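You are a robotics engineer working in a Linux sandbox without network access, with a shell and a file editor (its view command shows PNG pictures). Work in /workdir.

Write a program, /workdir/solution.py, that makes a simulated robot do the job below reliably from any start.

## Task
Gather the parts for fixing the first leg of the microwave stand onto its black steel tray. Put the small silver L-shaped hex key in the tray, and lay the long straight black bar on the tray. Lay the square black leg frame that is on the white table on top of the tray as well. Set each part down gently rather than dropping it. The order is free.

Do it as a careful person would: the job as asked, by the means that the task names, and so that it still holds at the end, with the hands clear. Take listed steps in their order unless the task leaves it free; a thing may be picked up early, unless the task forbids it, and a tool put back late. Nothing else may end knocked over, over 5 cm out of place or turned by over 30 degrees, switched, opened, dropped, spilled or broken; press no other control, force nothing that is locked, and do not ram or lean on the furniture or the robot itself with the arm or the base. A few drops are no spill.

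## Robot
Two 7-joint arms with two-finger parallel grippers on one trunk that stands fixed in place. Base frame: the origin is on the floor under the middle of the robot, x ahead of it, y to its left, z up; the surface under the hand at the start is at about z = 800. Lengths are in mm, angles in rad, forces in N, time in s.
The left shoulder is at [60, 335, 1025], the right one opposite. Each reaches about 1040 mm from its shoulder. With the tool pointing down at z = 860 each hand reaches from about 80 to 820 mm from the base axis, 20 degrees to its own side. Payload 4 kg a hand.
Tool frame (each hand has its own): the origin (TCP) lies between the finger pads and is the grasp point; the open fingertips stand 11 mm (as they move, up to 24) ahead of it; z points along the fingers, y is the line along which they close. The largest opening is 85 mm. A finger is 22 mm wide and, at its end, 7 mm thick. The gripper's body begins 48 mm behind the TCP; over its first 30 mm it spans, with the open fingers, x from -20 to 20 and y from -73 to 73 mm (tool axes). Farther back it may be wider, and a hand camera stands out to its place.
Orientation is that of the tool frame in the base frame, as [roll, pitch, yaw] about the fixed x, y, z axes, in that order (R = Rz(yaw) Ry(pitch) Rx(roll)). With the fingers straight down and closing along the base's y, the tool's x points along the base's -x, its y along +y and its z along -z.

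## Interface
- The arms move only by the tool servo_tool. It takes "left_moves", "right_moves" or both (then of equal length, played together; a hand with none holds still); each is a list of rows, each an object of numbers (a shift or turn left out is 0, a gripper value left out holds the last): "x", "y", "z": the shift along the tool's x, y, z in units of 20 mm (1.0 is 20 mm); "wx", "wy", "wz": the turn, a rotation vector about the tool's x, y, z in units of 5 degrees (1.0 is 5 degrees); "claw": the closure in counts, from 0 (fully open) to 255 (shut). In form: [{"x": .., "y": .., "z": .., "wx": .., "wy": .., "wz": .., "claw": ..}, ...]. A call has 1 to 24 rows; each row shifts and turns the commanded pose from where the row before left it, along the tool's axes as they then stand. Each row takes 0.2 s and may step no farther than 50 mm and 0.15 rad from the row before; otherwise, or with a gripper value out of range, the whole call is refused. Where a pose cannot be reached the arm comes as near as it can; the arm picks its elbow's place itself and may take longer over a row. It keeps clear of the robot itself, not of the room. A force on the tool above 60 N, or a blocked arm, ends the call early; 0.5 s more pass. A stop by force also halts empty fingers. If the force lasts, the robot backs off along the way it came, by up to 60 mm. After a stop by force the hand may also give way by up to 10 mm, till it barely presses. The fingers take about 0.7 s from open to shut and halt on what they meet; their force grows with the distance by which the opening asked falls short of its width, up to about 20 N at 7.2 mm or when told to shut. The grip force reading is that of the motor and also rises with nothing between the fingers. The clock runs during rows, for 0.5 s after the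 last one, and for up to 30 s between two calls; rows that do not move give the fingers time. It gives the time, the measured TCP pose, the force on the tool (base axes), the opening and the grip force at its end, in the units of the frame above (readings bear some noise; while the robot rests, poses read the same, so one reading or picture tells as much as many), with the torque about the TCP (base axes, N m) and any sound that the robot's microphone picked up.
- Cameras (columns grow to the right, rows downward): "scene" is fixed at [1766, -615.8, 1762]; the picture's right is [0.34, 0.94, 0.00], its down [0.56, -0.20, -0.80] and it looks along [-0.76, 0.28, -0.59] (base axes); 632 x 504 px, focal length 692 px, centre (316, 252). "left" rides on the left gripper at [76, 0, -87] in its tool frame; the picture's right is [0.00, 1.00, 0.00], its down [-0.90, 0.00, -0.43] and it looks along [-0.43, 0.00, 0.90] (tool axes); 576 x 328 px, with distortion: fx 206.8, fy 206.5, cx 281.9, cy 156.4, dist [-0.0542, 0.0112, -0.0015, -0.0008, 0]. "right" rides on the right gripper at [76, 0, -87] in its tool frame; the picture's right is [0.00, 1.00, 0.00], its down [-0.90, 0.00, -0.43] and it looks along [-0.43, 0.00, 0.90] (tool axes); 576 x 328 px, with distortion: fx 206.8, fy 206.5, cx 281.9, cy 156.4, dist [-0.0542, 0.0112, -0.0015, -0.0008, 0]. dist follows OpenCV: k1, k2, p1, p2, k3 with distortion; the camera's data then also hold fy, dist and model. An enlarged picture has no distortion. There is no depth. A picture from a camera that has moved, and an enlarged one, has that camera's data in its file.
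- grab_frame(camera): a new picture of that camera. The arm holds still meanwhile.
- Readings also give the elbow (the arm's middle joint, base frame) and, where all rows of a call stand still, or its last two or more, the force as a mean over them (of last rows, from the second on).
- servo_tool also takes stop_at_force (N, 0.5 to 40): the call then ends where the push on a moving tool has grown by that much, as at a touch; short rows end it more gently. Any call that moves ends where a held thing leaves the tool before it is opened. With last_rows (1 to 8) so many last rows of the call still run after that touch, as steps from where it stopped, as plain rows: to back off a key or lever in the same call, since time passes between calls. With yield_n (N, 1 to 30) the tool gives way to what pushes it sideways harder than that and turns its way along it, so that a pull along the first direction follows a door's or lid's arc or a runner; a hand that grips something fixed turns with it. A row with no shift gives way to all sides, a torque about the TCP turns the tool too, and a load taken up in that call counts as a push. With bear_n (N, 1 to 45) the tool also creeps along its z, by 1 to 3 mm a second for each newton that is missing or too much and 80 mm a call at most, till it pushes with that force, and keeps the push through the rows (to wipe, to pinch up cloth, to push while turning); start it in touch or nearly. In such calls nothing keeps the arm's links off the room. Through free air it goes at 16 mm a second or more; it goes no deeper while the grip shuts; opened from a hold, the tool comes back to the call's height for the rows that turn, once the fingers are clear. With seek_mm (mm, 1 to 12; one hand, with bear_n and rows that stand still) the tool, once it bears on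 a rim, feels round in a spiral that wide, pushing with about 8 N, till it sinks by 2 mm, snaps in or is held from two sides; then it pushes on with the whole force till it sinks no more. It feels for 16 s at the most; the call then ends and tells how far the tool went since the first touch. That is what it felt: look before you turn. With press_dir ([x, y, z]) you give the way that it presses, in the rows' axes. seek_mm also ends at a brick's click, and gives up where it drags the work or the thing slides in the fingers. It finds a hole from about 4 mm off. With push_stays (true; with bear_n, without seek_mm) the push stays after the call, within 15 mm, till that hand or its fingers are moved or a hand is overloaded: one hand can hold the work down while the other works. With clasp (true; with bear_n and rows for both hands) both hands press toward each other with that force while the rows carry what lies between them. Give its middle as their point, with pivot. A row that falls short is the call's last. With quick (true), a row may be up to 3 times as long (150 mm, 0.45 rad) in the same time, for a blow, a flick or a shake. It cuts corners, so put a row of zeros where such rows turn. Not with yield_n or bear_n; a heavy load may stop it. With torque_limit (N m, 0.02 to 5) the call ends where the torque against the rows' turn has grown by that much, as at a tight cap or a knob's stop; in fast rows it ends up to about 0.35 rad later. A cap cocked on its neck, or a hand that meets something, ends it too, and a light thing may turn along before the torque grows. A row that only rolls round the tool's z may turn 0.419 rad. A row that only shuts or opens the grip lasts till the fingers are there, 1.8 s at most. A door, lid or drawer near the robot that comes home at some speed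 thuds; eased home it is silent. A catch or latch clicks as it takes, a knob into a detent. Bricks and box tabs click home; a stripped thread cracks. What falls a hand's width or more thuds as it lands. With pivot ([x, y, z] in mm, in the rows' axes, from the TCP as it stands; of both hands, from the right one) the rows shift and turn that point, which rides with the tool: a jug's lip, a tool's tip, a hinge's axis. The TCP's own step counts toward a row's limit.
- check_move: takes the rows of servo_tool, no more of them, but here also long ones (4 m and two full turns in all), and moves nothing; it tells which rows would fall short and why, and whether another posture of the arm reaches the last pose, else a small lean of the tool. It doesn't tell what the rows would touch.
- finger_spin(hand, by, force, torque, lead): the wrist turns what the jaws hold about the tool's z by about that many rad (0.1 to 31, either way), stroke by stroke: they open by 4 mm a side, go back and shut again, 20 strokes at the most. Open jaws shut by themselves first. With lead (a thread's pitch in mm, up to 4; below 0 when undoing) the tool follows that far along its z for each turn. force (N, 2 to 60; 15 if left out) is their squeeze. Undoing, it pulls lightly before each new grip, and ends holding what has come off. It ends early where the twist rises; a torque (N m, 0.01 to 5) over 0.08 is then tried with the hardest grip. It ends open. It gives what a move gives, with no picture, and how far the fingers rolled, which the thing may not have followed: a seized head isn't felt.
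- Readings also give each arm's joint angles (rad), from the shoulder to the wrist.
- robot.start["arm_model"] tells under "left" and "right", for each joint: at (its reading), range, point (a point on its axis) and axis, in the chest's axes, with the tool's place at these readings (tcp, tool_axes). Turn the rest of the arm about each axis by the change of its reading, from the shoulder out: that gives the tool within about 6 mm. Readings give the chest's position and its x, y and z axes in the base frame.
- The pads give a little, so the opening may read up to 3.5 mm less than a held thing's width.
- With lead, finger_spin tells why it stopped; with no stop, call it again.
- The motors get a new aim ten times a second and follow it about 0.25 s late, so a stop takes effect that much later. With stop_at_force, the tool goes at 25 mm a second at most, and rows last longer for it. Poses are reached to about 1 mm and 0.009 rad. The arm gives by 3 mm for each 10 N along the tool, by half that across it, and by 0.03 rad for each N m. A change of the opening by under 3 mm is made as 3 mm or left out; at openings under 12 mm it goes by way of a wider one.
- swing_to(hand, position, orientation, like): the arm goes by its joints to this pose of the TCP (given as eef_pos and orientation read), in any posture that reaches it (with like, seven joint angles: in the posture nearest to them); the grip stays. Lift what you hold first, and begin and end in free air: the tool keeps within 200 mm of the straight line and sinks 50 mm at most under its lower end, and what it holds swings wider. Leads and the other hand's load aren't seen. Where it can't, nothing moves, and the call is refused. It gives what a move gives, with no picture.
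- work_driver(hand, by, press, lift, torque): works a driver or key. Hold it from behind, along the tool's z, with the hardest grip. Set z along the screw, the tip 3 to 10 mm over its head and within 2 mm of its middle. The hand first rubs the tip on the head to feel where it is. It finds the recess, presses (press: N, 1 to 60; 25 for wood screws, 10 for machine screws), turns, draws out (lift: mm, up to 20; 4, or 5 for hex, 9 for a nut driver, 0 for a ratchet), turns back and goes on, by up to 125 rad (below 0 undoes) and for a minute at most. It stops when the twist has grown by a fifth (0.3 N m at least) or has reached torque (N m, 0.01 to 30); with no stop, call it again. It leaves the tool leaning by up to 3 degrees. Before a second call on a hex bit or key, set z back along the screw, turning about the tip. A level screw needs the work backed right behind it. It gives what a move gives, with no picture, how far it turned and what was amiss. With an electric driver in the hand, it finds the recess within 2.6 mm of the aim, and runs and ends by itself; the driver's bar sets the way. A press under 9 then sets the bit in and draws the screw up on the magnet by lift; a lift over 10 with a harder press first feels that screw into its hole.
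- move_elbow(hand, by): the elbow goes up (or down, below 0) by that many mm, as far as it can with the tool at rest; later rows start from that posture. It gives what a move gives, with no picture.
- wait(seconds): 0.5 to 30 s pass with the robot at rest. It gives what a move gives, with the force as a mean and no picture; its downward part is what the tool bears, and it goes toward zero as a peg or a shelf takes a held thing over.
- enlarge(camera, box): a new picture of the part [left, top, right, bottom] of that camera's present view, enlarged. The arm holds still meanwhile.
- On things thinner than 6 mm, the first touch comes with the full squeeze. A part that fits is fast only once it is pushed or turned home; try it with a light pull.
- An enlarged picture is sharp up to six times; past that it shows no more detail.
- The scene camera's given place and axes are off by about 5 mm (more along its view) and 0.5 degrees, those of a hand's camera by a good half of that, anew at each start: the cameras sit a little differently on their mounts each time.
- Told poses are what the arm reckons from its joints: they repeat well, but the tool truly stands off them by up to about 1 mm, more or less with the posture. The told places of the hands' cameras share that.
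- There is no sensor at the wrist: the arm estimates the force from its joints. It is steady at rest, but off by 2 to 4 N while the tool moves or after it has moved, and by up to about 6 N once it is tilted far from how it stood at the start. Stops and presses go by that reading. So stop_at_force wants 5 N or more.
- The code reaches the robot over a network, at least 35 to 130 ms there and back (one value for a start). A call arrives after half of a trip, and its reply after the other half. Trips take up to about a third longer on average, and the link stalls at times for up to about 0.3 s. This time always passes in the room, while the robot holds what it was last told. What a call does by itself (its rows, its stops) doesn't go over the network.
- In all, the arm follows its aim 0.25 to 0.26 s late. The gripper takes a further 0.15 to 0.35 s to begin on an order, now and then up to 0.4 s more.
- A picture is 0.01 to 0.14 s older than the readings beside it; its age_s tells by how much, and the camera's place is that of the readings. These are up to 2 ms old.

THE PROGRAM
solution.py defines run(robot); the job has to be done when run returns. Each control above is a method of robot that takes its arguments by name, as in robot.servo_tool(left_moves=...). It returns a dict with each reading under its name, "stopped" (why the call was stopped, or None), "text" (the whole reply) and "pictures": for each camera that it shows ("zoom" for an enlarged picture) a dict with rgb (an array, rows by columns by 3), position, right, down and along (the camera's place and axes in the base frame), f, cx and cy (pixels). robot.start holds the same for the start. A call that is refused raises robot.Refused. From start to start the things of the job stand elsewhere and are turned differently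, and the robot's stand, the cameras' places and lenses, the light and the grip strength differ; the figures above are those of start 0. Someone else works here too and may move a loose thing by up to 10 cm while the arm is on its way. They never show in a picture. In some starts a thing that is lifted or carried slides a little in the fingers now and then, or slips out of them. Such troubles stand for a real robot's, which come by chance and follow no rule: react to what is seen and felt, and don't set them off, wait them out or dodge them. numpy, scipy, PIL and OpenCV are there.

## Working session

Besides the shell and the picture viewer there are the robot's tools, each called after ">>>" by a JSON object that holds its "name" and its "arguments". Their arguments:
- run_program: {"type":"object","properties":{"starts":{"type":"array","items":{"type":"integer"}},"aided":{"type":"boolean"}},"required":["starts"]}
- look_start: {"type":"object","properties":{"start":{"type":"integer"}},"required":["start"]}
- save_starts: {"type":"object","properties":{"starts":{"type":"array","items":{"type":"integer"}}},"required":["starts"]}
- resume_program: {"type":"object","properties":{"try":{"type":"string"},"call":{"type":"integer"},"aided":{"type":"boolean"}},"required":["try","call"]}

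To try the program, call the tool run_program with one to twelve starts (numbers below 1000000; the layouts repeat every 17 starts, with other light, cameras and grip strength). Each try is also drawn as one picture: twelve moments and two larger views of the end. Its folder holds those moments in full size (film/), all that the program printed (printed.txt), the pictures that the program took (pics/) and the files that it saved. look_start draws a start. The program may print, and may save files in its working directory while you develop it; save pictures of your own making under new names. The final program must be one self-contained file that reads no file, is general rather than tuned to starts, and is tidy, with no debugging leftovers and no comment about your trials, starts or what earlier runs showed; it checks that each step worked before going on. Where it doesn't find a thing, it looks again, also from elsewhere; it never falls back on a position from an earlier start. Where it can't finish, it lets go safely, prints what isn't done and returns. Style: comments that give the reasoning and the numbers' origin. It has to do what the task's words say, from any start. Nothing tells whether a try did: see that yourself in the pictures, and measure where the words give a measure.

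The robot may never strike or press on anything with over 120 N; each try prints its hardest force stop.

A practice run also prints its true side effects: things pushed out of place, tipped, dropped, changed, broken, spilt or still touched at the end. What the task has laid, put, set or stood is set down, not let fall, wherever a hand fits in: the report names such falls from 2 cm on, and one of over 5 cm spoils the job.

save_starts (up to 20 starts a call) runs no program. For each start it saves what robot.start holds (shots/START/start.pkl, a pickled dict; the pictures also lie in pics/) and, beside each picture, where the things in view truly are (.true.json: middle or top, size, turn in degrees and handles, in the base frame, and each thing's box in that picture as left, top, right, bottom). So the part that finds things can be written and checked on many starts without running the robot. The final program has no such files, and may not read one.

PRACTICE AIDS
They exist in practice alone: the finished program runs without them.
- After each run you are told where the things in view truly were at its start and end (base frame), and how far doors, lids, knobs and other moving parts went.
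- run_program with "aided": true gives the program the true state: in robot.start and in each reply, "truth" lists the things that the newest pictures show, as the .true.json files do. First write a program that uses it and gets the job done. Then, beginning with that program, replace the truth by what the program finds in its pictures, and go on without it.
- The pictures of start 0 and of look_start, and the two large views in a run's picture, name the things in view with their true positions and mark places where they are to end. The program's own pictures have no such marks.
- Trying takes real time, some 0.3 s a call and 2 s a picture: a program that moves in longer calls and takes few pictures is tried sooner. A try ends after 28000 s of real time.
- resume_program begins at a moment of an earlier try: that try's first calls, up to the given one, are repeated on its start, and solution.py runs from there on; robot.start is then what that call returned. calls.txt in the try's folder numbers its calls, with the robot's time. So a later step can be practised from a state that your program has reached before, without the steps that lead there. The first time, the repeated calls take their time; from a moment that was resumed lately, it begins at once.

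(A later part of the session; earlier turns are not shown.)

```bash
cd /workdir && echo == 2045; grep -n -B14 -A14 -E "60 N|above" runs/012_start2045/log.txt | cut -c1-230 | head -70; echo == 2043; grep -B14 -A8 "slipped out of the f" runs/012_start2043/log.txt | cut -c1-230; echo == 2048; grep -B12 -A8 "slipped out of the f" runs/012_start2048/log.txt | cut -c1-230
```

```text
== 2045
11- PLAN hex key carry [604.2  66.1 802. ] yaw -179.6 tilt 0.0 l at [ 9. -0.] tilt 24 lean 0 open 31
12-    40.1 l 4 [300.2, 559.9, 1080.3] F [-0.7, 0.0, -0.6] T [0.21, -0.1, 0.04] gap 30.8 0.0 q [-0.7  0.1  0.1  1.7 -0.   1.4  0.1] 
13-    43.9 l 12 [704.6, 400.6, 946.1] F [-0.6, 1.2, -1.4] T [-0.07, -0.26, 0.1] gap 30.8 0.1 q [-0.4  0.7 -0.3  1.3 -0.   0.8  0.6] 
14-  see 10 hex key sl 130 [711.3 394.1 800. ] yaw 159.9 tilt 0.0 asp 0 shift 3 sup 0.71 0.71/1.00 0.57/0.83 4.6s
15-    51.6 l 7 [703.8, 397.5, 866.3] F [-0.5, 0.0, -1.0] T [-0.03, -0.28, 0.28] gap 30.8 0.1 q [-0.4  0.8 -0.3  1.5 -0.   0.6  0.6] 
16-    53.9 l 8 [702.7, 397.8, 828.8] F [-0.4, 0.3, -0.2] T [-0.02, -0.17, 0.15] gap 30.8 0.0 q [-0.4  0.8 -0.3  1.5 -0.   0.5  0.6] {'stop_at_force': 10}
17-  see 11 hex key sl 130 [711.  393.7 800. ] yaw 160.0 tilt 0.0 asp 0 shift 1 sup 0.54 0.24/0.27 0.44/0.83 5.1s
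18-    60.8 l 4 [703.3, 397.6, 827.1] F [-1.9, 0.1, 4.1] T [0.05, -0.16, 0.26] gap 30.8 0.3 q [-0.4  0.8 -0.3  1.5 -0.   0.5  0.6] 
19-    62.9 l 4 [704.0, 399.0, 827.6] F [-0.9, 1.1, 4.2] T [0.16, -0.26, 0.21] gap 5.6 18.7 q [-0.4  0.8 -0.3  1.5 -0.   0.5  0.6] 
20-    65.5 l 10 [703.1, 397.7, 864.6] F [-1.3, 0.3, -2.2] T [0.13, -0.37, 0.19] gap 5.6 19.1 q [-0.4  0.8 -0.3  1.5 -0.   0.6  0.6] 
21-    71.0 l 24 [620.7, 142.9, 863.9] F [-0.3, 0.5, -0.9] T [-0.07, -0.27, 0.2] gap 5.6 19.1 q [ 0.5  0.6  0.2  1.7 -0.   0.4 -0.3] 
22-    73.2 l 8 [596.2, 66.8, 864.5] F [-0.6, 1.6, -1.1] T [-0.08, -0.21, 0.04] gap 5.6 19.0 q [ 0.8  0.7  0.4  1.7 -0.   0.5 -0.5] 
23-  see 12 tray sl 130 [493.2  63.4 800. ] yaw 90.4 tilt 0.0 asp 0 shift 3 sup 0.76 0.98/1.29 0.19/0.21 1.0s
24-    80.9 l 24 [595.6, 66.6, 830.8] F [0.8, -0.7, -1.1] T [0.12, -0.07, 0.25] gap 5.6 18.9 q [ 0.8  0.7  0.4  1.7 -0.   0.4 -0.5] {'stop_at_force': 7.0}
25:      !! stops so far: 1, the hardest at 60 N | stopped in row 24 (left hand): the force on the tool passed its limit at 60 N (the readings are from after the stop); the commanded pose is now the measured one
26-    83.5 l 4 [595.8, 66.5, 831.2] F [1.1, 0.4, -1.4] T [0.09, 0.1, 0.12] gap 30.8 0.2 q [ 0.8  0.7  0.4  1.7 -0.   0.4 -0.5] 
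27:      !! stops so far: 1, the hardest at 60 N
28-    85.3 l 5 [595.4, 66.4, 886.5] F [0.0, -0.3, -1.4] T [0.17, -0.13, 0.24] gap 30.8 0.0 q [ 0.8  0.6  0.4  1.6 -0.   0.5 -0.5] 
29:      !! stops so far: 1, the hardest at 60 N
30-    86.4 l 2 [595.6, 65.7, 952.0] F [-1.0, 0.6, -0.3] T [0.09, -0.33, 0.2] gap 30.8 0.0 q [ 0.8  0.5  0.4  1.6  0.   0.7 -0.5] 
31:      !! stops so far: 1, the hardest at 60 N
32-  see 13 hex key sl 130 [602.8  67.2 802. ] yaw -179.2 tilt 0.0 asp 0 shift 2 sup 0.96 1.41/1.49 0.94/0.98 4.4s
33-  see 14 tray s 130 [493.3  63.5 800. ] yaw 90.4 tilt 0.0 asp 0 shift 0 sup 0.77 1.13/1.47 0.5s
34-  see 15 leg frame s 130 [ 881.9 -428.7  800. ] yaw -90.8 tilt 0.0 asp 0 shift 2 sup 0.64 0.66/1.02 0.4s
35-  see 16 bar s 130 [945.2  23.3 800. ] yaw -140.2 tilt 0.0 asp 0 shift 2 sup 0.83 0.84/1.02 0.3s
36-  see 17 hex key s 130 [603.4  64.9 802. ] yaw -179.1 tilt 0.0 asp 0 shift 2 sup 0.94 1.41/1.49 2.4s
37- PLAN bar draw [745.2 -76.7 817.5] yaw -140.2 tilt 3.9 r at [185.  -0.] tilt 24 lean 0 open 45
38-    103.0 r 4 [300.1, -560.0, 1079.6] F [0.0, -1.2, -1.1] T [0.02, -0.01, 0.17] gap 45.2 0.0 q [-0.7  0.1  0.   1.7  0.   1.4  0.1] 
39:      !! stops so far: 1, the hardest at 60 N
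40-    107.3 r 18 [803.3, -94.6, 948.5] F [0.1, -1.9, -0.4] T [-0.07, 0.12, 0.21] gap 45.2 0.1 q [ 0.1  1.  -0.5  0.6  0.3  1.1  0.3] 
41:      !! stops so far: 1, the hardest at 60 N
42-  see 18 bar sr 130 [944.9  23.4 800. ] yaw -140.3 tilt 0.0 asp 0 shift 1 sup 0.83 0.84/1.02 0.35/0.53 0.7s
43-    110.4 r 7 [802.6, -94.8, 868.5] F [0.7, -0.9, -1.3] T [-0.01, 0.14, 0.31] gap 45.2 0.1 q [ 0.1  1.1 -0.5  0.8  0.3  0.9  0.3] 
44:      !! stops so far: 1, the hardest at 60 N
45-    112.6 r 8 [803.0, -94.7, 831.9] F [1.3, -1.8, -0.3] T [0.09, 0.22, 0.49] gap 45.2 0.1 q [ 0.1  1.1 -0.5  0.8  0.3  0.8  0.3] {'stop_at_force': 10}
46:      !! stops so far: 1, the hardest at 60 N
47-  see 19 bar sr 130 [945.1  24.1 800. ] yaw -140.3 tilt 0.0 asp 0 shift 1 sup 0.82 0.69/0.84 0.20/0.28 0.7s
48-    114.7 r 2 [802.7, -94.4, 828.3] F [2.9, -1.7, 0.1] T [-0.04, 0.44, 0.55] gap 45.2 0.0 q [ 0.1  1.1 -0.5  0.8  0.3  0.8  0.3] 
49:      !! stops so far: 1, the hardest at 60 N
50-    116.6 r 4 [802.7, -94.3, 828.8] F [2.7, -1.6, 0.6] T [-0.03, 0.57, 0.54] gap 18.8 21.1 q [ 0.1  1.1 -0.5  0.8  0.3  0.8  0.3] 
51:      !! stops so far: 1, the hardest at 60 N
52-    119.6 r 12 [806.6, -90.2, 874.8] F [0.5, -1.0, -2.2] T [0.39, -0.05, -0.02] gap 18.8 20.5 q [ 0.2  1.2 -0.4  0.5  0.3  1.2  0.4] 
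53:      !! stops so far: 1, the hardest at 60 N
54-    124.5 r 21 [606.9, -191.4, 876.1] F [1.7, -1.1, -4.0] T [-0.01, 0.48, 0.15] gap 18.8 21.2 q [-0.2  0.7 -0.5  1.6  0.3  0.6  0.3] 
55:      !! stops so far: 1, the hardest at 60 N
56-    128.2 r 15 [606.0, -192.3, 858.2] F [0.3, -2.7, 0.8] T [0.3, -0.2, 0.15] gap 18.8 21.2 q [-0.2  0.7 -0.5  1.7  0.3  0.5  0.3] {'stop_at_force': 7.0}
57:      !! stops so far: 1, the hardest at 60 N
58-    131.3 r 4 [606.1, -192.4, 859.3] F [2.1, -2.0, -1.9] T [0.09, 0.28, 0.21] gap 44.8 0.0 q [-0.2  0.7 -0.5  1.7  0.3  0.5  0.3] 
59:      !! stops so far: 1, the hardest at 60 N
60-    132.9 r 5 [605.6, -192.2, 911.3] F [-0.3, -1.7, -3.0] T [0.18, -0.27, 0.08] gap 44.8 0.2 q [-0.2  0.6 -0.6  1.7  0.2  0.6  0.3] 
61:      !! stops so far: 1, the hardest at 60 N
62-    134.1 r 2 [605.1, -192.1, 976.1] F [-0.7, -2.4, -0.7] T [0.17, 0.06, 0.21] gap 44.8 0.0 q [-0.2  0.5 -0.6  1.6  0.2  0.8  0.3] 
63:      !! stops so far: 1, the hardest at 60 N
64-  see 20 bar sr 130 [746.1 -77.9 817.3] yaw -140.2 tilt 3.9 asp 0 shift 2 sup 0.77 0.60/0.77 0.19/0.33 0.8s
65-  see 21 tray s 130 [492.8  64.  800. ] yaw 90.4 tilt 0.0 asp 0 shift 1 sup 0.78 1.04/1.34 0.5s
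66-  see 22 leg frame s 130 [ 881.7 -428.5  800. ] yaw -90.9 tilt 0.0 asp 0 shift 1 sup 0.65 0.67/1.03 0.5s
67-  see 23 bar s 130 [745.8 -78.  817.3] yaw -140.2 tilt 3.9 asp 0 shift 0 sup 0.78 0.60/0.77 0.3s
68-  see 24 hex key s 130 [603.   65.4 802. ] yaw -179.1 tilt 0.0 asp 0 shift 1 sup 0.94 1.40/1.49 2.3s
69- PLAN bar carry [492.8  64.  802. ] yaw -124.6 tilt 0.0 r at [ 4. -0.] tilt 8 lean 0 open 45
70-    143.9 r 4 [300.0, -560.1, 1079.6] F [0.4, -1.1, -0.6] T [0.03, 0.23, 0.07] gap 44.8 0.1 q [-0.8  0.1 -0.1  1.7  0.   1.4  0.1] 
71:      !! stops so far: 1, the hardest at 60 N
72-    148.3 r 17 [726.1, -85.4, 964.3] F [0.4, -1.9, -0.4] T [0.09, 0.19, 0.08] gap 44.8 0.0 q [ 0.2  1.  -0.5  0.5  0.4  1.5  0.3] 
73:      !! stops so far: 1, the hardest at 60 N
74-  see 25 bar sr 130 [745.7 -77.9 817.3] yaw -140.2 tilt 3.9 asp 0 shift 1 sup 0.78 0.60/0.77 0.24/0.34 0.7s
75-    151.4 r 7 [743.9, -79.0, 884.7] F [-0.9, -1.7, -0.5] T [0.1, -0.05, 0.31] gap 44.8 0.0 q [ 0.2  1.1 -0.4  0.5  0.4  1.4  0.2] 
76:      !! stops so far: 1, the hardest at 60 N
77-    153.6 r 8 [743.5, -79.5, 847.5] F [0.0, -0.1, 0.4] T [-0.24, 0.23, 0.15] gap 44.8 0.0 q [ 0.2  1.2 -0.4  0.6  0.4  1.3  0.2] {'stop_at_force': 10}
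78:      !! stops so far: 1, the hardest at 60 N
79-  see 26 bar sr 130 [745.9 -78.2 817.3] yaw -140.2 tilt 3.9 asp 0 shift 1 sup 0.77 0.48/0.63 0.17/0.20 0.8s
80-    155.7 r 2 [743.7, -79.1, 844.2] F [-0.6, -2.4, 0.1] T [0.1, 0.15, 0.14] gap 44.8 0.1 q [ 0.2  1.2 -0.4  0.6  0.4  1.3  0.2] 
== 2043
  see 34 leg frame slr 130 [ 606.9 -449.3  800. ] yaw -179.8 tilt 0.0 asp 0 shift 1 sup 0.85 0.71/0.84 0.08/0.11 0.12/0.17 1.7s
    193.9 l 2 [483.7, -314.4, 824.4] F [0.7, -0.9, -0.1] T [0.07, 0.03, 0.0] gap 45.6 0.0 q [ 1.   1.3 -0.6  0.7  1.3  1.3 -1.6] 
    193.9 r 2 [735.2, -637.7, 828.7] F [-1.7, 0.3, -0.2] T [0.07, -0.31, 0.13] gap 45.3 0.1 q [-0.5  1.1 -0.1  0.7 -0.   1.1  0.5] 
    195.8 l 4 [483.6, -314.7, 825.5] F [0.8, -1.8, 0.1] T [-0.11, -0.18, 0.33] gap 18.9 24.5 q [ 1.   1.3 -0.6  0.7  1.3  1.3 -1.6] 
    195.8 r 4 [735.1, -637.7, 828.7] F [-2.2, 0.9, 0.6] T [0.07, -0.14, 0.1] gap 18.9 24.3 q [-0.5  1.1 -0.1  0.7 -0.   1.1  0.5] 
    198.3 l 10 [484.3, -313.8, 862.7] F [0.8, -0.3, -5.2] T [-0.03, -0.15, 0.1] gap 18.9 24.8 q [ 1.1  1.2 -0.6  0.7  1.2  1.3 -1.6] 
    198.3 r 10 [734.9, -637.1, 866.5] F [-1.3, 1.6, -4.0] T [-0.16, -0.3, -0.04] gap 18.9 25.0 q [-0.5  1.1 -0.1  0.6 -0.   1.2  0.5] 
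    203.7 l 24 [473.1, -34.9, 865.0] F [-1.8, -1.8, -5.3] T [-0.02, -0.19, -0.27] gap 18.9 25.3 q [ 0.4  0.7 -0.7  2.   1.7  0.7 -2. ] 
    203.7 r 24 [603.8, -422.7, 867.5] F [-1.2, 1.6, -2.7] T [0.06, -0.42, -0.23] gap 18.9 24.7 q [-0.1  0.6  0.1  1.6 -0.   0.7 -0.1] 
    209.1 l 24 [468.4, 237.9, 865.5] F [-0.4, -4.6, -3.9] T [0.02, 0.07, -0.16] gap 18.9 24.8 q [-0.8  0.6 -0.9  2.4  2.7  0.2 -1.9] 
    209.1 r 24 [459.3, -171.5, 868.3] F [1.0, 5.3, -5.2] T [-0.28, -0.21, -0.17] gap 18.9 25.1 q [ 0.8  0.5  0.4  1.9  0.   0.7 -1.2] 
    214.3 l 23 [468.1, 469.9, 867.6] F [-0.3, -0.9, -6.1] T [0.21, -0.33, 0.01] gap 19.2 25.3 q [-1.1  0.7 -0.6  1.9  2.7 -0.7 -1.1] 
    214.3 r 23 [327.3, 82.1, 868.7] F [-1.7, 0.6, -1.0] T [0.06, -0.26, 0.11] gap 0.0 17.3 q [ 1.4  0.7  0.4  1.5 -0.1  1.1 -2. ] 
      !! stopped in row 23 (right hand): the held thing left the tool; the commanded pose is now the measured one
The leg frame slipped out of the fingers.
    215.5 r 3 [327.6, 81.7, 899.1] F [-1.7, 0.6, -2.0] T [0.07, -0.23, 0.01] gap 0.0 17.7 q [ 1.4  0.7  0.4  1.5 -0.1  1.1 -2. ] 
    218.3 l 15 [468.2, 470.0, 855.8] F [-0.6, -0.2, -3.8] T [-0.03, -0.14, 0.09] gap 18.9 24.6 q [-1.1  0.7 -0.5  1.9  2.7 -0.7 -1.1] {'stop_at_force': 7.0}
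      !! stopped in row 11 (left hand): the force on the tool changed by as much as was asked; the commanded pose now lies on the row's line, as far along as the tool got
    221.2 l 4 [467.3, 469.7, 854.9] F [-1.0, -0.4, -0.5] T [-0.07, -0.27, 0.13] gap 45.0 0.0 q [-1.1  0.7 -0.5  1.9  2.7 -0.7 -1.1] 
    221.2 r 4 [327.3, 81.7, 898.5] F [-1.7, 0.7, -2.2] T [0.04, -0.27, -0.01] gap 45.0 0.1 q [ 1.4  0.7  0.4  1.5 -0.1  1.1 -2. ] 
    222.7 l 5 [467.2, 469.8, 910.0] F [0.1, 0.4, -1.2] T [-0.11, -0.3, -0.09] gap 45.0 0.0 q [-1.1  0.6 -0.5  1.9  2.7 -0.9 -1.2] 
    222.7 r 5 [326.9, 81.5, 954.2] F [-1.9, -0.1, -0.5] T [0.13, -0.28, -0.17] gap 45.0 0.1 q [ 1.4  0.6  0.4  1.4 -0.1  1.3 -2. ] 
    223.7 l 2 [467.0, 469.7, 975.8] F [-0.9, -0.3, -1.9] T [-0.11, -0.25, 0.06] gap 45.0 0.1 q [-1.1  0.5 -0.5  1.8  2.7 -1.1 -1.2] 
== 2048
  see 10 hex key sl 130 [406.1 415.2 800. ] yaw 125.4 tilt 0.0 asp 0 shift 3 sup 0.81 0.79/1.00 0.81/1.00 4.5s
    49.5 l 7 [400.0, 425.9, 865.8] F [0.1, 1.5, -0.5] T [-0.28, 0.15, -0.16] gap 31.2 0.0 q [-0.3  0.6 -0.4  1.9  0.6  1.1  0.5] 
    51.7 l 8 [400.6, 426.2, 829.1] F [-0.9, 1.7, 0.3] T [-0.23, 0.02, 0.19] gap 31.2 0.0 q [-0.2  0.6 -0.4  1.9  0.6  1.   0.4] {'stop_at_force': 10}
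  see 11 hex key sl 130 [405.6 414.7 800. ] yaw 126.2 tilt 0.0 asp 0 shift 1 sup 0.56 0.00/0.00 0.42/0.75 5.2s
    58.4 l 4 [400.6, 426.5, 825.4] F [-3.0, 1.5, 4.3] T [-0.15, -0.26, -0.04] gap 31.2 0.3 q [-0.2  0.6 -0.4  1.9  0.7  1.   0.4] 
    60.3 l 4 [401.0, 426.0, 826.0] F [-2.7, 1.0, 5.5] T [-0.23, -0.27, -0.13] gap 5.6 21.8 q [-0.2  0.6 -0.4  1.9  0.6  1.   0.4] 
    62.9 l 10 [399.9, 426.0, 864.5] F [0.0, -1.3, -1.4] T [0.05, 0.11, -0.41] gap 5.6 22.0 q [-0.3  0.6 -0.4  1.9  0.6  1.1  0.5] 
    68.2 l 24 [363.0, 152.2, 863.2] F [-1.8, 3.7, 0.1] T [-0.63, 0.0, -0.08] gap 5.6 21.8 q [ 0.3  0.7 -0.5  1.7  0.4  1.3 -0. ] 
    73.2 l 22 [330.4, -97.3, 862.2] F [-0.9, 2.3, 0.7] T [-0.55, -0.05, -0.14] gap 5.6 22.3 q [ 0.8  1.  -0.5  1.   0.3  1.6 -0.2] 
  see 12 tray sl 130 [356.1  -0.7 800. ] yaw 167.9 tilt 0.0 asp 0 shift 2 sup 0.75 1.04/1.39 0.19/0.21 1.0s
    79.9 l 24 [330.4, -96.8, 832.4] F [1.1, 0.6, 2.6] T [-0.29, 0.3, 0.04] gap 0.0 14.2 q [ 0.8  1.  -0.5  1.   0.4  1.6 -0.2] {'stop_at_force': 7.0}
      !! stopped in row 24 (left hand): the force on the tool changed by as much as was asked; the commanded pose now lies on the row's line, as far along as the tool got
The hex key slipped out of the fingers.
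    81.9 l 4 [330.4, -96.8, 832.4] F [0.4, 1.3, 0.5] T [-0.23, 0.28, -0.02] gap 30.7 0.1 q [ 0.8  1.  -0.5  1.   0.4  1.6 -0.2] 
    83.5 l 5 [330.8, -96.2, 887.2] F [-1.5, 0.0, -1.4] T [-0.12, 0.05, -0.11] gap 30.7 0.0 q [ 0.8  1.  -0.5  1.   0.3  1.7 -0.2] 
    84.6 l 2 [330.7, -95.9, 952.6] F [-1.6, 1.8, -2.5] T [-0.28, -0.06, -0.1] gap 30.7 0.1 q [ 0.8  0.9 -0.5  0.9  0.3  1.8 -0.2] 
  see 13 hex key sl 130 [ 334.  -108.3  802. ] yaw 122.6 tilt 0.0 asp 0 shift 1 sup 0.97 1.44/1.49 1.09/1.14 4.4s
  see 14 tray s 130 [356.1  -0.9 800. ] yaw 168.0 tilt 0.0 asp 0 shift 1 sup 0.73 1.10/1.50 0.5s
  see 15 leg frame s 130 [ 607.8 -533.1  800. ] yaw 4.0 tilt 0.0 asp 0 shift 1 sup 0.75 0.76/1.01 0.4s
  see 16 bar s 130 [861.6  16.  800. ] yaw 124.5 tilt 0.0 asp 0 shift 2 sup 0.80 0.81/1.02 0.3s
  see 17 hex key s 130 [ 334.3 -109.   802. ] yaw 122.6 tilt 0.0 asp 0 shift 1 sup 0.97 1.44/1.49 2.4s
```

```bash
cd /workdir && cat runs/01[12]_*/log.txt | grep '!!' | sed 's/[0-9]\+/N/g' | sort | uniq -c | sort -rn | cut -c1-330
```

```text
     54       !! stops so far: N, the hardest at N N
     26       !! stopped in row N (left hand): the force on the tool changed by as much as was asked; the commanded pose now lies on the row's line, as far along as the tool got
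     23       !! stopped in row N (right hand): the force on the tool changed by as much as was asked; the commanded pose now lies on the row's line, as far along as the tool got
      1       !! stops so far: N, the hardest at N N | stopped in row N (right hand): the force on the tool changed by as much as was asked; the commanded pose now lies on the row's line, as far along as the tool got
      1       !! stops so far: N, the hardest at N N | stopped in row N (left hand): the force on the tool passed its limit at N N (the readings are from after the stop); the commanded pose is now the measured one
      1       !! stopped in row N (right hand): the held thing left the tool; the commanded pose is now the measured one
```

```bash
cd /workdir && grep -H " see " runs/01[12]_*/log.txt | awk '{for(i=1;i<=NF;i++) if($i=="shift" && $(i+1)>9) print}' | grep -v "slr 0" | cut -c1-200; echo; grep -H " see " runs/01[12]_*/log.txt | awk '{for(i=1;i<=NF;i++) if($i=="sup" && $(i+1)<0.55) print}' | cut -c1-200; echo; grep -h PLAN runs/012_*/log.txt | cut -c1-170
```

```text
runs/012_start2040/log.txt:  see 33 leg frame slr 130 [ 500.5 -398.4  811.9] yaw -11.2 tilt 3.6 asp 0 shift 10 sup 0.37 0.32/0.88 0.16/0.22 0.10/0.33 2.0s

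runs/011_start10/log.txt:  see 9 hex key s 130 [133.1 335.2 800. ] yaw -90.8 tilt 0.0 asp 0 shift -1 sup -0.04 -0.03/0.90 2.7s
runs/011_start10/log.txt:  see 12 hex key sl 130 [418.  456.4 800. ] yaw 121.0 tilt 0.0 asp 0 shift 2 sup 0.49 0.10/0.12 0.41/0.83 5.9s
runs/011_start10/log.txt:  see 31 leg frame s 130 [ 561.8 -298.8  814.8] yaw -179.2 tilt 3.4 asp 0 shift 1 sup 0.54 0.54/0.99 0.6s
runs/011_start11/log.txt:  see 9 hex key s 130 [ 175.7 -384.5  800. ] yaw -89.9 tilt 0.0 asp 1 shift -1 sup 0.07 0.07/1.02 2.8s
runs/011_start11/log.txt:  see 10 hex key s 130 [ -69.8 -224.5  800. ] yaw -0.1 tilt 0.0 asp 1 shift -1 sup -0.12 -0.12/1.00 2.6s
runs/011_start11/log.txt:  see 11 hex key s 130 [ 104.2 -532.3  800. ] yaw -91.4 tilt 0.0 asp 0 shift -1 sup -0.13 -0.12/0.94 2.6s
runs/011_start11/log.txt:  see 12 hex key s 260 [ 221.  -261.9  822.8] yaw -161.7 tilt 28.3 asp 1 shift -1 sup 0.06 0.03/0.08 13.9s
runs/011_start11/log.txt:  see 13 hex key l 300 [650.8 389.4 800. ] yaw 64.6 tilt 0.0 asp 1 shift -1 sup -0.19 -0.19/1.00 15.0s
runs/011_start11/log.txt:  see 16 hex key sl 130 [669.4 418.5 800. ] yaw -115.9 tilt 0.0 asp 0 shift 1 sup 0.40 0.20/0.27 0.26/0.83 5.9s
runs/011_start13/log.txt:  see 8 bar s 130 [737.8 117.8 800. ] yaw 73.1 tilt 0.0 asp 0 shift 1 sup 0.45 0.45/1.00 0.4s
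runs/011_start13/log.txt:  see 11 hex key sl 130 [618.5 466.8 800. ] yaw 119.3 tilt 0.0 asp 0 shift 4 sup 0.51 0.05/0.05 0.42/0.83 5.8s
runs/011_start13/log.txt:  see 16 bar s 130 [737.  117.6 800. ] yaw 73.3 tilt 0.0 asp 0 shift 2 sup 0.45 0.45/1.00 0.4s
runs/011_start13/log.txt:  see 19 bar sr 130 [733.1 119.  800. ] yaw 73.3 tilt 0.0 asp 0 shift 0 sup 0.48 0.37/0.77 0.23/0.34 0.9s
runs/011_start14/log.txt:  see 9 hex key s 130 [ 18.7 410.  800. ] yaw -25.6 tilt 0.0 asp 0 shift -1 sup -0.47 -0.47/1.00 2.8s
runs/012_start15/log.txt:  see 16 bar s 130 [912.6   5.8 800. ] yaw 138.7 tilt 0.0 asp 0 shift 5 sup 0.54 0.55/1.02 0.4s
runs/012_start15/log.txt:  see 19 bar sl 130 [913.2   5.7 800. ] yaw 138.7 tilt 0.0 asp 0 shift 2 sup 0.51 0.47/0.91 0.21/0.28 0.6s
runs/012_start16/log.txt:  see 7 leg frame s 130 [ 838.2 -503.8  800. ] yaw 89.4 tilt 0.0 asp 0 shift 1 sup 0.53 0.55/1.04 0.5s
runs/012_start16/log.txt:  see 15 leg frame s 130 [ 839.1 -506.8  800. ] yaw 89.6 tilt 0.0 asp 0 shift 4 sup 0.53 0.55/1.04 0.4s
runs/012_start16/log.txt:  see 22 leg frame s 130 [ 838.  -509.1  800. ] yaw 89.6 tilt 0.0 asp 0 shift 3 sup 0.53 0.55/1.04 0.5s
runs/012_start16/log.txt:  see 30 leg frame s 130 [ 838.6 -509.7  800. ] yaw 89.6 tilt 0.0 asp 0 shift 1 sup 0.53 0.55/1.04 0.5s
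runs/012_start16/log.txt:  see 34 leg frame sr 130 [ 837.8 -505.4  800. ] yaw 89.4 tilt 0.0 asp 0 shift 2 sup 0.54 0.52/0.97 0.10/0.13 1.0s
runs/012_start2040/log.txt:  see 33 leg frame slr 130 [ 500.5 -398.4  811.9] yaw -11.2 tilt 3.6 asp 0 shift 10 sup 0.37 0.32/0.88 0.16/0.22 0.10/0.33 2.0s
runs/012_start2040/log.txt:  see 34 leg frame slr 130 [ 500.  -398.4  811.8] yaw -10.6 tilt 3.5 asp 0 shift 4 sup 0.35 0.23/0.67 0.07/0.09 0.07/0.09 1.9s
runs/012_start2041/log.txt:  see 41 leg frame slr 130 [ 633.1 -370.4  800. ] yaw 93.0 tilt 0.0 asp 0 shift 1 sup 0.50 0.33/0.66 0.07/0.09 0.10/0.14 1.7s
runs/012_start2044/log.txt:  see 8 bar s 130 [772.4 298.5 800. ] yaw 69.8 tilt 0.0 asp 0 shift 1 sup 0.47 0.47/1.00 0.3s
runs/012_start2044/log.txt:  see 16 bar s 130 [773.3 298.4 800. ] yaw 69.8 tilt 0.0 asp 0 shift 1 sup 0.46 0.46/1.00 0.3s
runs/012_start2045/log.txt:  see 11 hex key sl 130 [711.  393.7 800. ] yaw 160.0 tilt 0.0 asp 0 shift 1 sup 0.54 0.24/0.27 0.44/0.83 5.1s
runs/012_start2046/log.txt:  see 11 hex key sl 130 [504.7 521.1 800. ] yaw 25.8 tilt 0.0 asp 0 shift 3 sup 0.47 0.18/0.30 0.47/1.00 4.8s
runs/012_start2047/log.txt:  see 11 hex key sl 130 [542.4 508.7 800. ] yaw -26.7 tilt 0.0 asp 0 shift 1 sup 0.34 0.00/0.00 0.34/1.00 5.1s
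runs/012_start2048/log.txt:  see 33 leg frame slr 130 [ 530.7 -412.3  811.3] yaw 3.9 tilt 3.2 asp 0 shift 1 sup 0.52 0.33/0.65 0.20/0.30 0.23/0.35 2.0s
runs/012_start2048/log.txt:  see 34 leg frame slr 130 [ 530.  -411.8  811.3] yaw 3.9 tilt 3.2 asp 0 shift 1 sup 0.46 0.24/0.53 0.04/0.05 0.06/0.09 1.8s

 PLAN hex key carry [498.5  19.6 802. ] yaw 60.7 tilt 0.0 l at [16.  0.] tilt -24 lean 0 open 31
 PLAN bar draw [712.6 230.8 800. ] yaw 138.7 tilt 0.0 l at [202.  -0.] tilt 12 lean 0 open 45
 PLAN bar carry [392.7  16.5 802. ] yaw 125.5 tilt 0.0 l at [-0. -0.] tilt 0 lean 0 open 45
 PLAN leg frame draw [ 557.6 -266.9  814.6] yaw -164.5 tilt 3.6 r at [  44. -135.] tilt 0 lean 0 open 45
 PLAN leg frame carry [392.4  17.3 822. ] yaw 168.5 tilt 0.0 l at [  66. -135.] tilt -1 lean -4; r at [-88. 188.] tilt -1 lean -4 open 45
 PLAN hex key carry [352.5  91.9 802. ] yaw -93.2 tilt 0.0 l at [16.  0.] tilt -24 lean 0 open 31
 PLAN bar draw [764.8 282.  800. ] yaw -53.7 tilt 0.0 l at [-207.    0.] tilt 24 lean 0 open 45
 PLAN bar carry [459.5  79.4 802. ] yaw -58.0 tilt 0.0 l at [-4.  0.] tilt 12 lean 0 open 45
 PLAN leg frame draw [ 663.6 -234.7  813.9] yaw 89.6 tilt 2.9 r at [190. 132.] tilt 0 lean 0 open 45
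 PLAN leg frame carry [482.3  66.7 822. ] yaw 59.9 tilt 0.0 l at [190.  48.] tilt 10 lean -2; r at [-190.  -22.] tilt -2 lean -2 open 45
 PLAN hex key carry [495.7  79.1 802. ] yaw -84.5 tilt 0.0 l at [16.  0.] tilt -24 lean 0 open 31
 PLAN bar carry [386.   70.3 802. ] yaw 130.5 tilt 0.0 r at [-14.   0.] tilt 36 lean 0 open 45
 PLAN leg frame draw [ 505.3 -397.4  811.5] yaw -11.3 tilt 2.7 r at [-190.   88.] tilt 0 lean 0 open 45
 PLAN leg frame carry [384.5  74.  822. ] yaw -6.5 tilt 0.0 l at [ -4. 188.] tilt 11 lean -3; r at [   0. -135.] tilt -1 lean -3 open 45
 PLAN hex key carry [387.7 174.6 802. ] yaw 71.0 tilt 0.0 l at [9. 0.] tilt -24 lean 0 open 31
 PLAN bar draw [720.1 248.5 800. ] yaw 124.6 tilt 0.0 l at [185.  -0.] tilt 24 lean 0 open 45
 PLAN bar carry [408.9  63.9 802. ] yaw 155.8 tilt 0.0 l at [-0. -0.] tilt 0 lean 0 open 45
 PLAN leg frame draw [ 633.  -371.7  800. ] yaw 92.6 tilt 0.0 r at [190.  88.] tilt 0 lean 0 open 45
 PLAN leg frame carry [423.5  48.2 822. ] yaw 37.7 tilt 0.0 l at [190.  70.] tilt 12 lean 0; r at [-190.  -44.] tilt 0 lean 0 open 45
 PLAN hex key carry [372.6 238.9 802. ] yaw -97.0 tilt 0.0 l at [12. -0.] tilt -24 lean 0 open 31
 PLAN bar draw [718.9 293.2 800. ] yaw 90.3 tilt 0.0 l at [-198.    5.] tilt 0 lean -12 open 45
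 PLAN bar carry [390.6 131.9 802. ] yaw 42.8 tilt 0.0 l at [0. 0.] tilt 0 lean 0 open 45
 PLAN leg frame draw [ 666.8 -296.6  800. ] yaw 23.8 tilt 0.0 r at [ 88. 188.] tilt 0 lean 0 open 45
 PLAN leg frame carry [378.5 109.1 822. ] yaw -19.3 tilt 0.0 l at [ -4. 188.] tilt 12 lean 0; r at [   0. -135.] tilt 0 lean 0 open 45
 PLAN hex key carry [421.2 182.1 802. ] yaw 60.3 tilt 0.0 l at [16.  0.] tilt -24 lean 0 open 31
 PLAN bar draw [711.7 197.3 818. ] yaw -51.2 tilt 4.0 l at [-207.    0.] tilt 24 lean 0 open 45
 PLAN bar carry [418.7 291.2 802. ] yaw -34.7 tilt 0.0 l at [-4.  0.] tilt 8 lean 0 open 45
 PLAN leg frame carry [418.7 291.2 822. ] yaw 122.3 tilt 0.0 l at [ 124. -135.] tilt 36 lean 0; r at [-128.  188.] tilt 12 lean 0 open 45
 PLAN hex key carry [284.  114.3 802. ] yaw -59.4 tilt 0.0 l at [16.  0.] tilt -24 lean 0 open 31
 PLAN bar carry [395.2 115.6 802. ] yaw 55.5 tilt 0.0 l at [-9. -0.] tilt -24 lean 0 open 45
 PLAN leg frame draw [ 607.1 -238.1  814.4] yaw 159.1 tilt 3.0 r at [190. -66.] tilt 0 lean 0 open 45
 PLAN leg frame carry [391.7 115.8 822. ] yaw 168.4 tilt 0.0 l at [ 110. -135.] tilt -2 lean -2; r at [-132.  188.] tilt -2 lean -2 open 45
 PLAN hex key carry [604.2  66.1 802. ] yaw -179.6 tilt 0.0 l at [ 9. -0.] tilt 24 lean 0 open 31
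 PLAN bar draw [745.2 -76.7 817.5] yaw -140.2 tilt 3.9 r at [185.  -0.] tilt 24 lean 0 open 45
 PLAN bar carry [492.8  64.  802. ] yaw -124.6 tilt 0.0 r at [ 4. -0.] tilt 8 lean 0 open 45
 PLAN leg frame draw [ 731.8 -228.4  814.7] yaw -90.9 tilt 3.1 r at [-190.  -92.] tilt 12 lean 0 open 45
 PLAN leg frame carry [468.6  76.3 822. ] yaw -116.6 tilt 0.0 l at [-190.  -70.] tilt 9 lean -2; r at [190.  79.] tilt 21 lean -2 open 45
 PLAN hex key carry [365.7 213.6 802. ] yaw 33.4 tilt 0.0 l at [16.  0.] tilt -24 lean 0 open 31
 PLAN bar carry [372.6 102.6 802. ] yaw 38.4 tilt 0.0 l at [4. 0.] tilt -12 lean 0 open 45
 PLAN leg frame draw [ 596.1 -341.8  800. ] yaw 15.2 tilt 0.0 r at [-88. 188.] tilt 0 lean 0 open 45
 PLAN leg frame carry [360.7  81.9 822. ] yaw -23.7 tilt 0.0 l at [ -4. 188.] tilt 12 lean 0; r at [   0. -135.] tilt 0 lean 0 open 45
 PLAN hex key carry [311.   65.7 802. ] yaw -21.3 tilt 0.0 l at [16.  0.] tilt -24 lean 0 open 31
 PLAN bar carry [421.9  53.1 802. ] yaw 118.7 tilt 0.0 l at [-0. -0.] tilt 0 lean 0 open 45
 PLAN leg frame draw [ 538.8 -367.8  811.6] yaw -89.0 tilt 3.5 r at [-190.  -44.] tilt 0 lean 0 open 45
 PLAN leg frame carry [422.3  54.7 822. ] yaw -28.3 tilt 0.0 l at [-190.   79.] tilt 24 lean -3; r at [190. -66.] tilt -0 lean -3 open 45
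 PLAN hex key carry [ 334.5 -107.9  802. ] yaw 123.0 tilt 0.0 l at [12. -0.] tilt -24 lean 0 open 31
 PLAN bar carry [356.1  -0.9 802. ] yaw 23.0 tilt 0.0 l at [14. -0.] tilt 36 lean 0 open 45
 PLAN leg frame draw [ 531.3 -409.6  811.3] yaw 3.8 tilt 3.2 r at [-88. 188.] tilt 0 lean 0 open 45
 PLAN leg frame carry [363.1 -27.3 822. ] yaw 14.8 tilt 0.0 l at [-48. 188.] tilt 12 lean -3; r at [  44. -135.] tilt 0 lean -3 open 45
 PLAN hex key carry [378.   64.2 802. ] yaw -14.5 tilt 0.0 l at [16.  0.] tilt -24 lean 0 open 31
 PLAN bar draw [724.3 353.5 800. ] yaw 131.4 tilt 0.0 l at [207.  -0.] tilt 24 lean 0 open 45
 PLAN bar carry [492.8  64.4 802. ] yaw 125.5 tilt 0.0 l at [-0. -0.] tilt 0 lean 0 open 45
 PLAN leg frame carry [493.1  64.6 822. ] yaw 32.4 tilt 0.0 l at [190. 119.] tilt 24 lean 0; r at [-190.  -79.] tilt 24 lean 0 open 45
```

```bash
cd /workdir && cat dev/p3_planning.py | sed -n 60,175p
```

```text
def grip_styles(part, opening, leans=(0,)):
    """Tool poses in a grip place's frame, and their costs.

    Tilting along a member keeps the pads flat on its sides and adds reach.  Leaning across
    it adds reach too, but holds only well enough to draw the part over the table.  The key
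    is widest 2.5 mm above the table, where upright fingers have only their very edge; a
    tilted pad gets its corner farther round it.
    """
    tilts, best_tilt, clearance = ((24, -24, 36), 30, 0) if part.name == KEY else ((0, 12, -12, 24, -24, 36), 0, 2.5)
    tools, costs = [], []
    for flip, tilt, lean in product((0, np.pi), tilts, leans):
        # The lowest corner of the open fingers keeps the clearance from the surface.
        height = (clearance + FINGER_WIDTH / 2 * np.sin(abs(tilt) * DEG)
                  + (opening + FINGER_THICKNESS) / 2 * np.sin(abs(lean) * DEG))
        aside = np.sign(tilt) * 8 if part.name == KEY else (part.height / 2 - height) * np.tan(tilt * DEG)
        tools.append(planar(0, 0, flip, height) @ planar(aside, 0, 0) @ turned([lean * DEG, 0, 0])
                     @ turned([0, -tilt * DEG, 0]) @ turned([np.pi, 0, 0]) @ planar(0, 0, 0, -TIP))
        costs.append(((abs(tilt) - best_tilt) / 30) ** 2 + (lean / 12) ** 2)
    return np.array(tools), np.array(costs)


def crowding(world, part, tools, opening):
    """Cost of fingers coming down close to other things (inf on one), or as they did in vain before."""
    across = np.array([opening / 6, opening / 2, opening / 2 + FINGER_THICKNESS])
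    marks = block(np.array([-1, 0, 1]) * FINGER_WIDTH / 2, np.r_[across, -across], (TIP, TIP - RIM))
    tips = apply(tools, marks)
    hurdles = world.hurdles(part)
    distance, nearest = cKDTree(hurdles[:, :2]).query(tips[..., :2])
    room = np.where(hurdles[nearest, 2] > tips[..., 2] - 6, distance, np.inf).min(axis=-1)
    misses = sum(np.linalg.norm(tips - apply(miss, marks), axis=-1).max(axis=-1) < 15 for miss in world.misses)
    return np.where(room < 4, np.inf, 2 * np.clip(1 - room / 16, 0, 1) + 2 * misses)


def goals(world, part):
    """Poses in which a part may end, and their costs."""
    if part.name == KEY:
        # In the gaps between the diagonals, one of which the bar will take.
        spots = [(x, y, yaw, 0.3 * bool(x)) for x, y in ((0, 110), (0, -110), (145, 0), (-145, 0))
                 for yaw in range(0, 360, 15)]
    elif part.name == BAR:
        # At 35 degrees both ends are about 40 mm from all walls.
        spots = [(0, 0, yaw, 0) for yaw in (35, 145, 215, 325)]
    else:
        # Square to the tray the frame would slip in at one side.  Turned a little, two
        # corners reach over the long rims and it lies level on four points.  With its legs
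        # across the tray, the closed part (27 mm off its middle) is centred and turned more.
        spots = [(0, 0, base + side * turn, (turn - 12) / 20)
                 for base in (90, 270) for side in (1, -1) for turn in (12, 22, 32)]
        spots += [(27 * np.sin(yaw * DEG), -27 * np.cos(yaw * DEG), yaw, 1.0) for yaw in (27, 153, 207, 333)]
    x, y, yaw, costs = np.array(spots, float).T
    poses = world.tray.pose @ planar(x, y, yaw * DEG, RIM if part.name == FRAME else SHEET)
    hurdles = world.hurdles(part)
    hurdles = hurdles[hurdles[:, 2] > poses[0, 2, 3] + 2]
    if len(hurdles):
        room = cKDTree(hurdles[:, :2]).query(apply(poses, part.outline)[..., :2])[0].min(axis=1)
        costs = costs + 5 * np.clip(1 - room / 20, 0, 1)
    return poses, costs


def holds(part, places):
    """Balanced ways to hold a part: ({hand: index of a grip place}, cost)."""
    arms = places[:, :2, 3] - part.balance[:2]
    if part.name != FRAME:
        offsets = np.linalg.norm(arms, axis=1)
        return [({hand: i}, (offset / 25) ** 2) for hand in HANDS
                for i, offset in enumerate(offsets) if offset < (40 if part.name == KEY else 10)]
    # Two places on opposite members, with the balance point on the line between them.
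    found = []
    for i, j in product(range(len(places)), repeat=2):
        span = arms[j] - arms[i]
        parallel = abs(places[i, :2, 0] @ places[j, :2, 0]) > 0.9
        if parallel and abs(span @ places[i, :2, 1]) > 100:
            miss = abs(arms[i, 0] * span[1] - arms[i, 1] * span[0]) / np.linalg.norm(span)
            if miss < 8:
                found.append(({"left": i, "right": j}, (miss / 20) ** 2))
    return found


class Planner:
    """Ways to get one part onto the tray from where it lies, best first."""

    def __init__(self, world, part, opening):
        self.world, self.part, self.opening = world, part, opening
        self.pose = part.pose
        self.places = grip_places(part, 7 if part.name == KEY else 22)
        self.holds = holds(part, self.places)
        styles, self.style_costs = grip_styles(part, opening)
        self.grips = self.places[:, None] @ styles
        self.goals, self.goal_costs = goals(world, part)

    def _hand_costs(self, hand, place, poses, crowded):
        tools = poses[:, None] @ self.grips[place]
        costs = grip_strain(hand, tools)
        return costs + crowding(self.world, self.part, tools, self.opening) if crowded else costs

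    def _carry_costs(self, starts, crowded):
        """For each hold: its cost [start, goal] and each hand's best style [start, goal]."""
        turn = abs(wrap(yaw_of(self.goals) - yaw_of(starts)[:, None]))
        common = self.goal_costs + np.where(turn > 105 * DEG, np.inf, 0.3 * turn**2)
        best = {}
        for hold, hold_cost in self.holds:
            for hand, place in hold.items():
                if (hand, place) not in best:
                    # At the goal the fingers only open, so crowding there is not fatal.
                    ends = self.goals[:, None] @ self.grips[place]
                    at_goal = (grip_strain(hand, ends) + self.style_costs
                               + np.minimum(crowding(self.world, self.part, ends, self.opening), 2) / 4)
                    costs = self._hand_costs(hand, place, starts, crowded)[:, None] + at_goal
                    best[hand, place] = costs.min(axis=2), costs.argmin(axis=2)
            total = common + hold_cost + sum(best[item][0] for item in hold.items())
            if len(hold) == 2:
                # The left hand stays well to the left of the right one, so the arms never cross.
                span = self.places[hold["left"], :3, 3] - self.places[hold["right"], :3, 3]
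                apart = np.minimum((starts[:, 1, :3] @ span)[:, None], self.goals[:, 1, :3] @ span)
```

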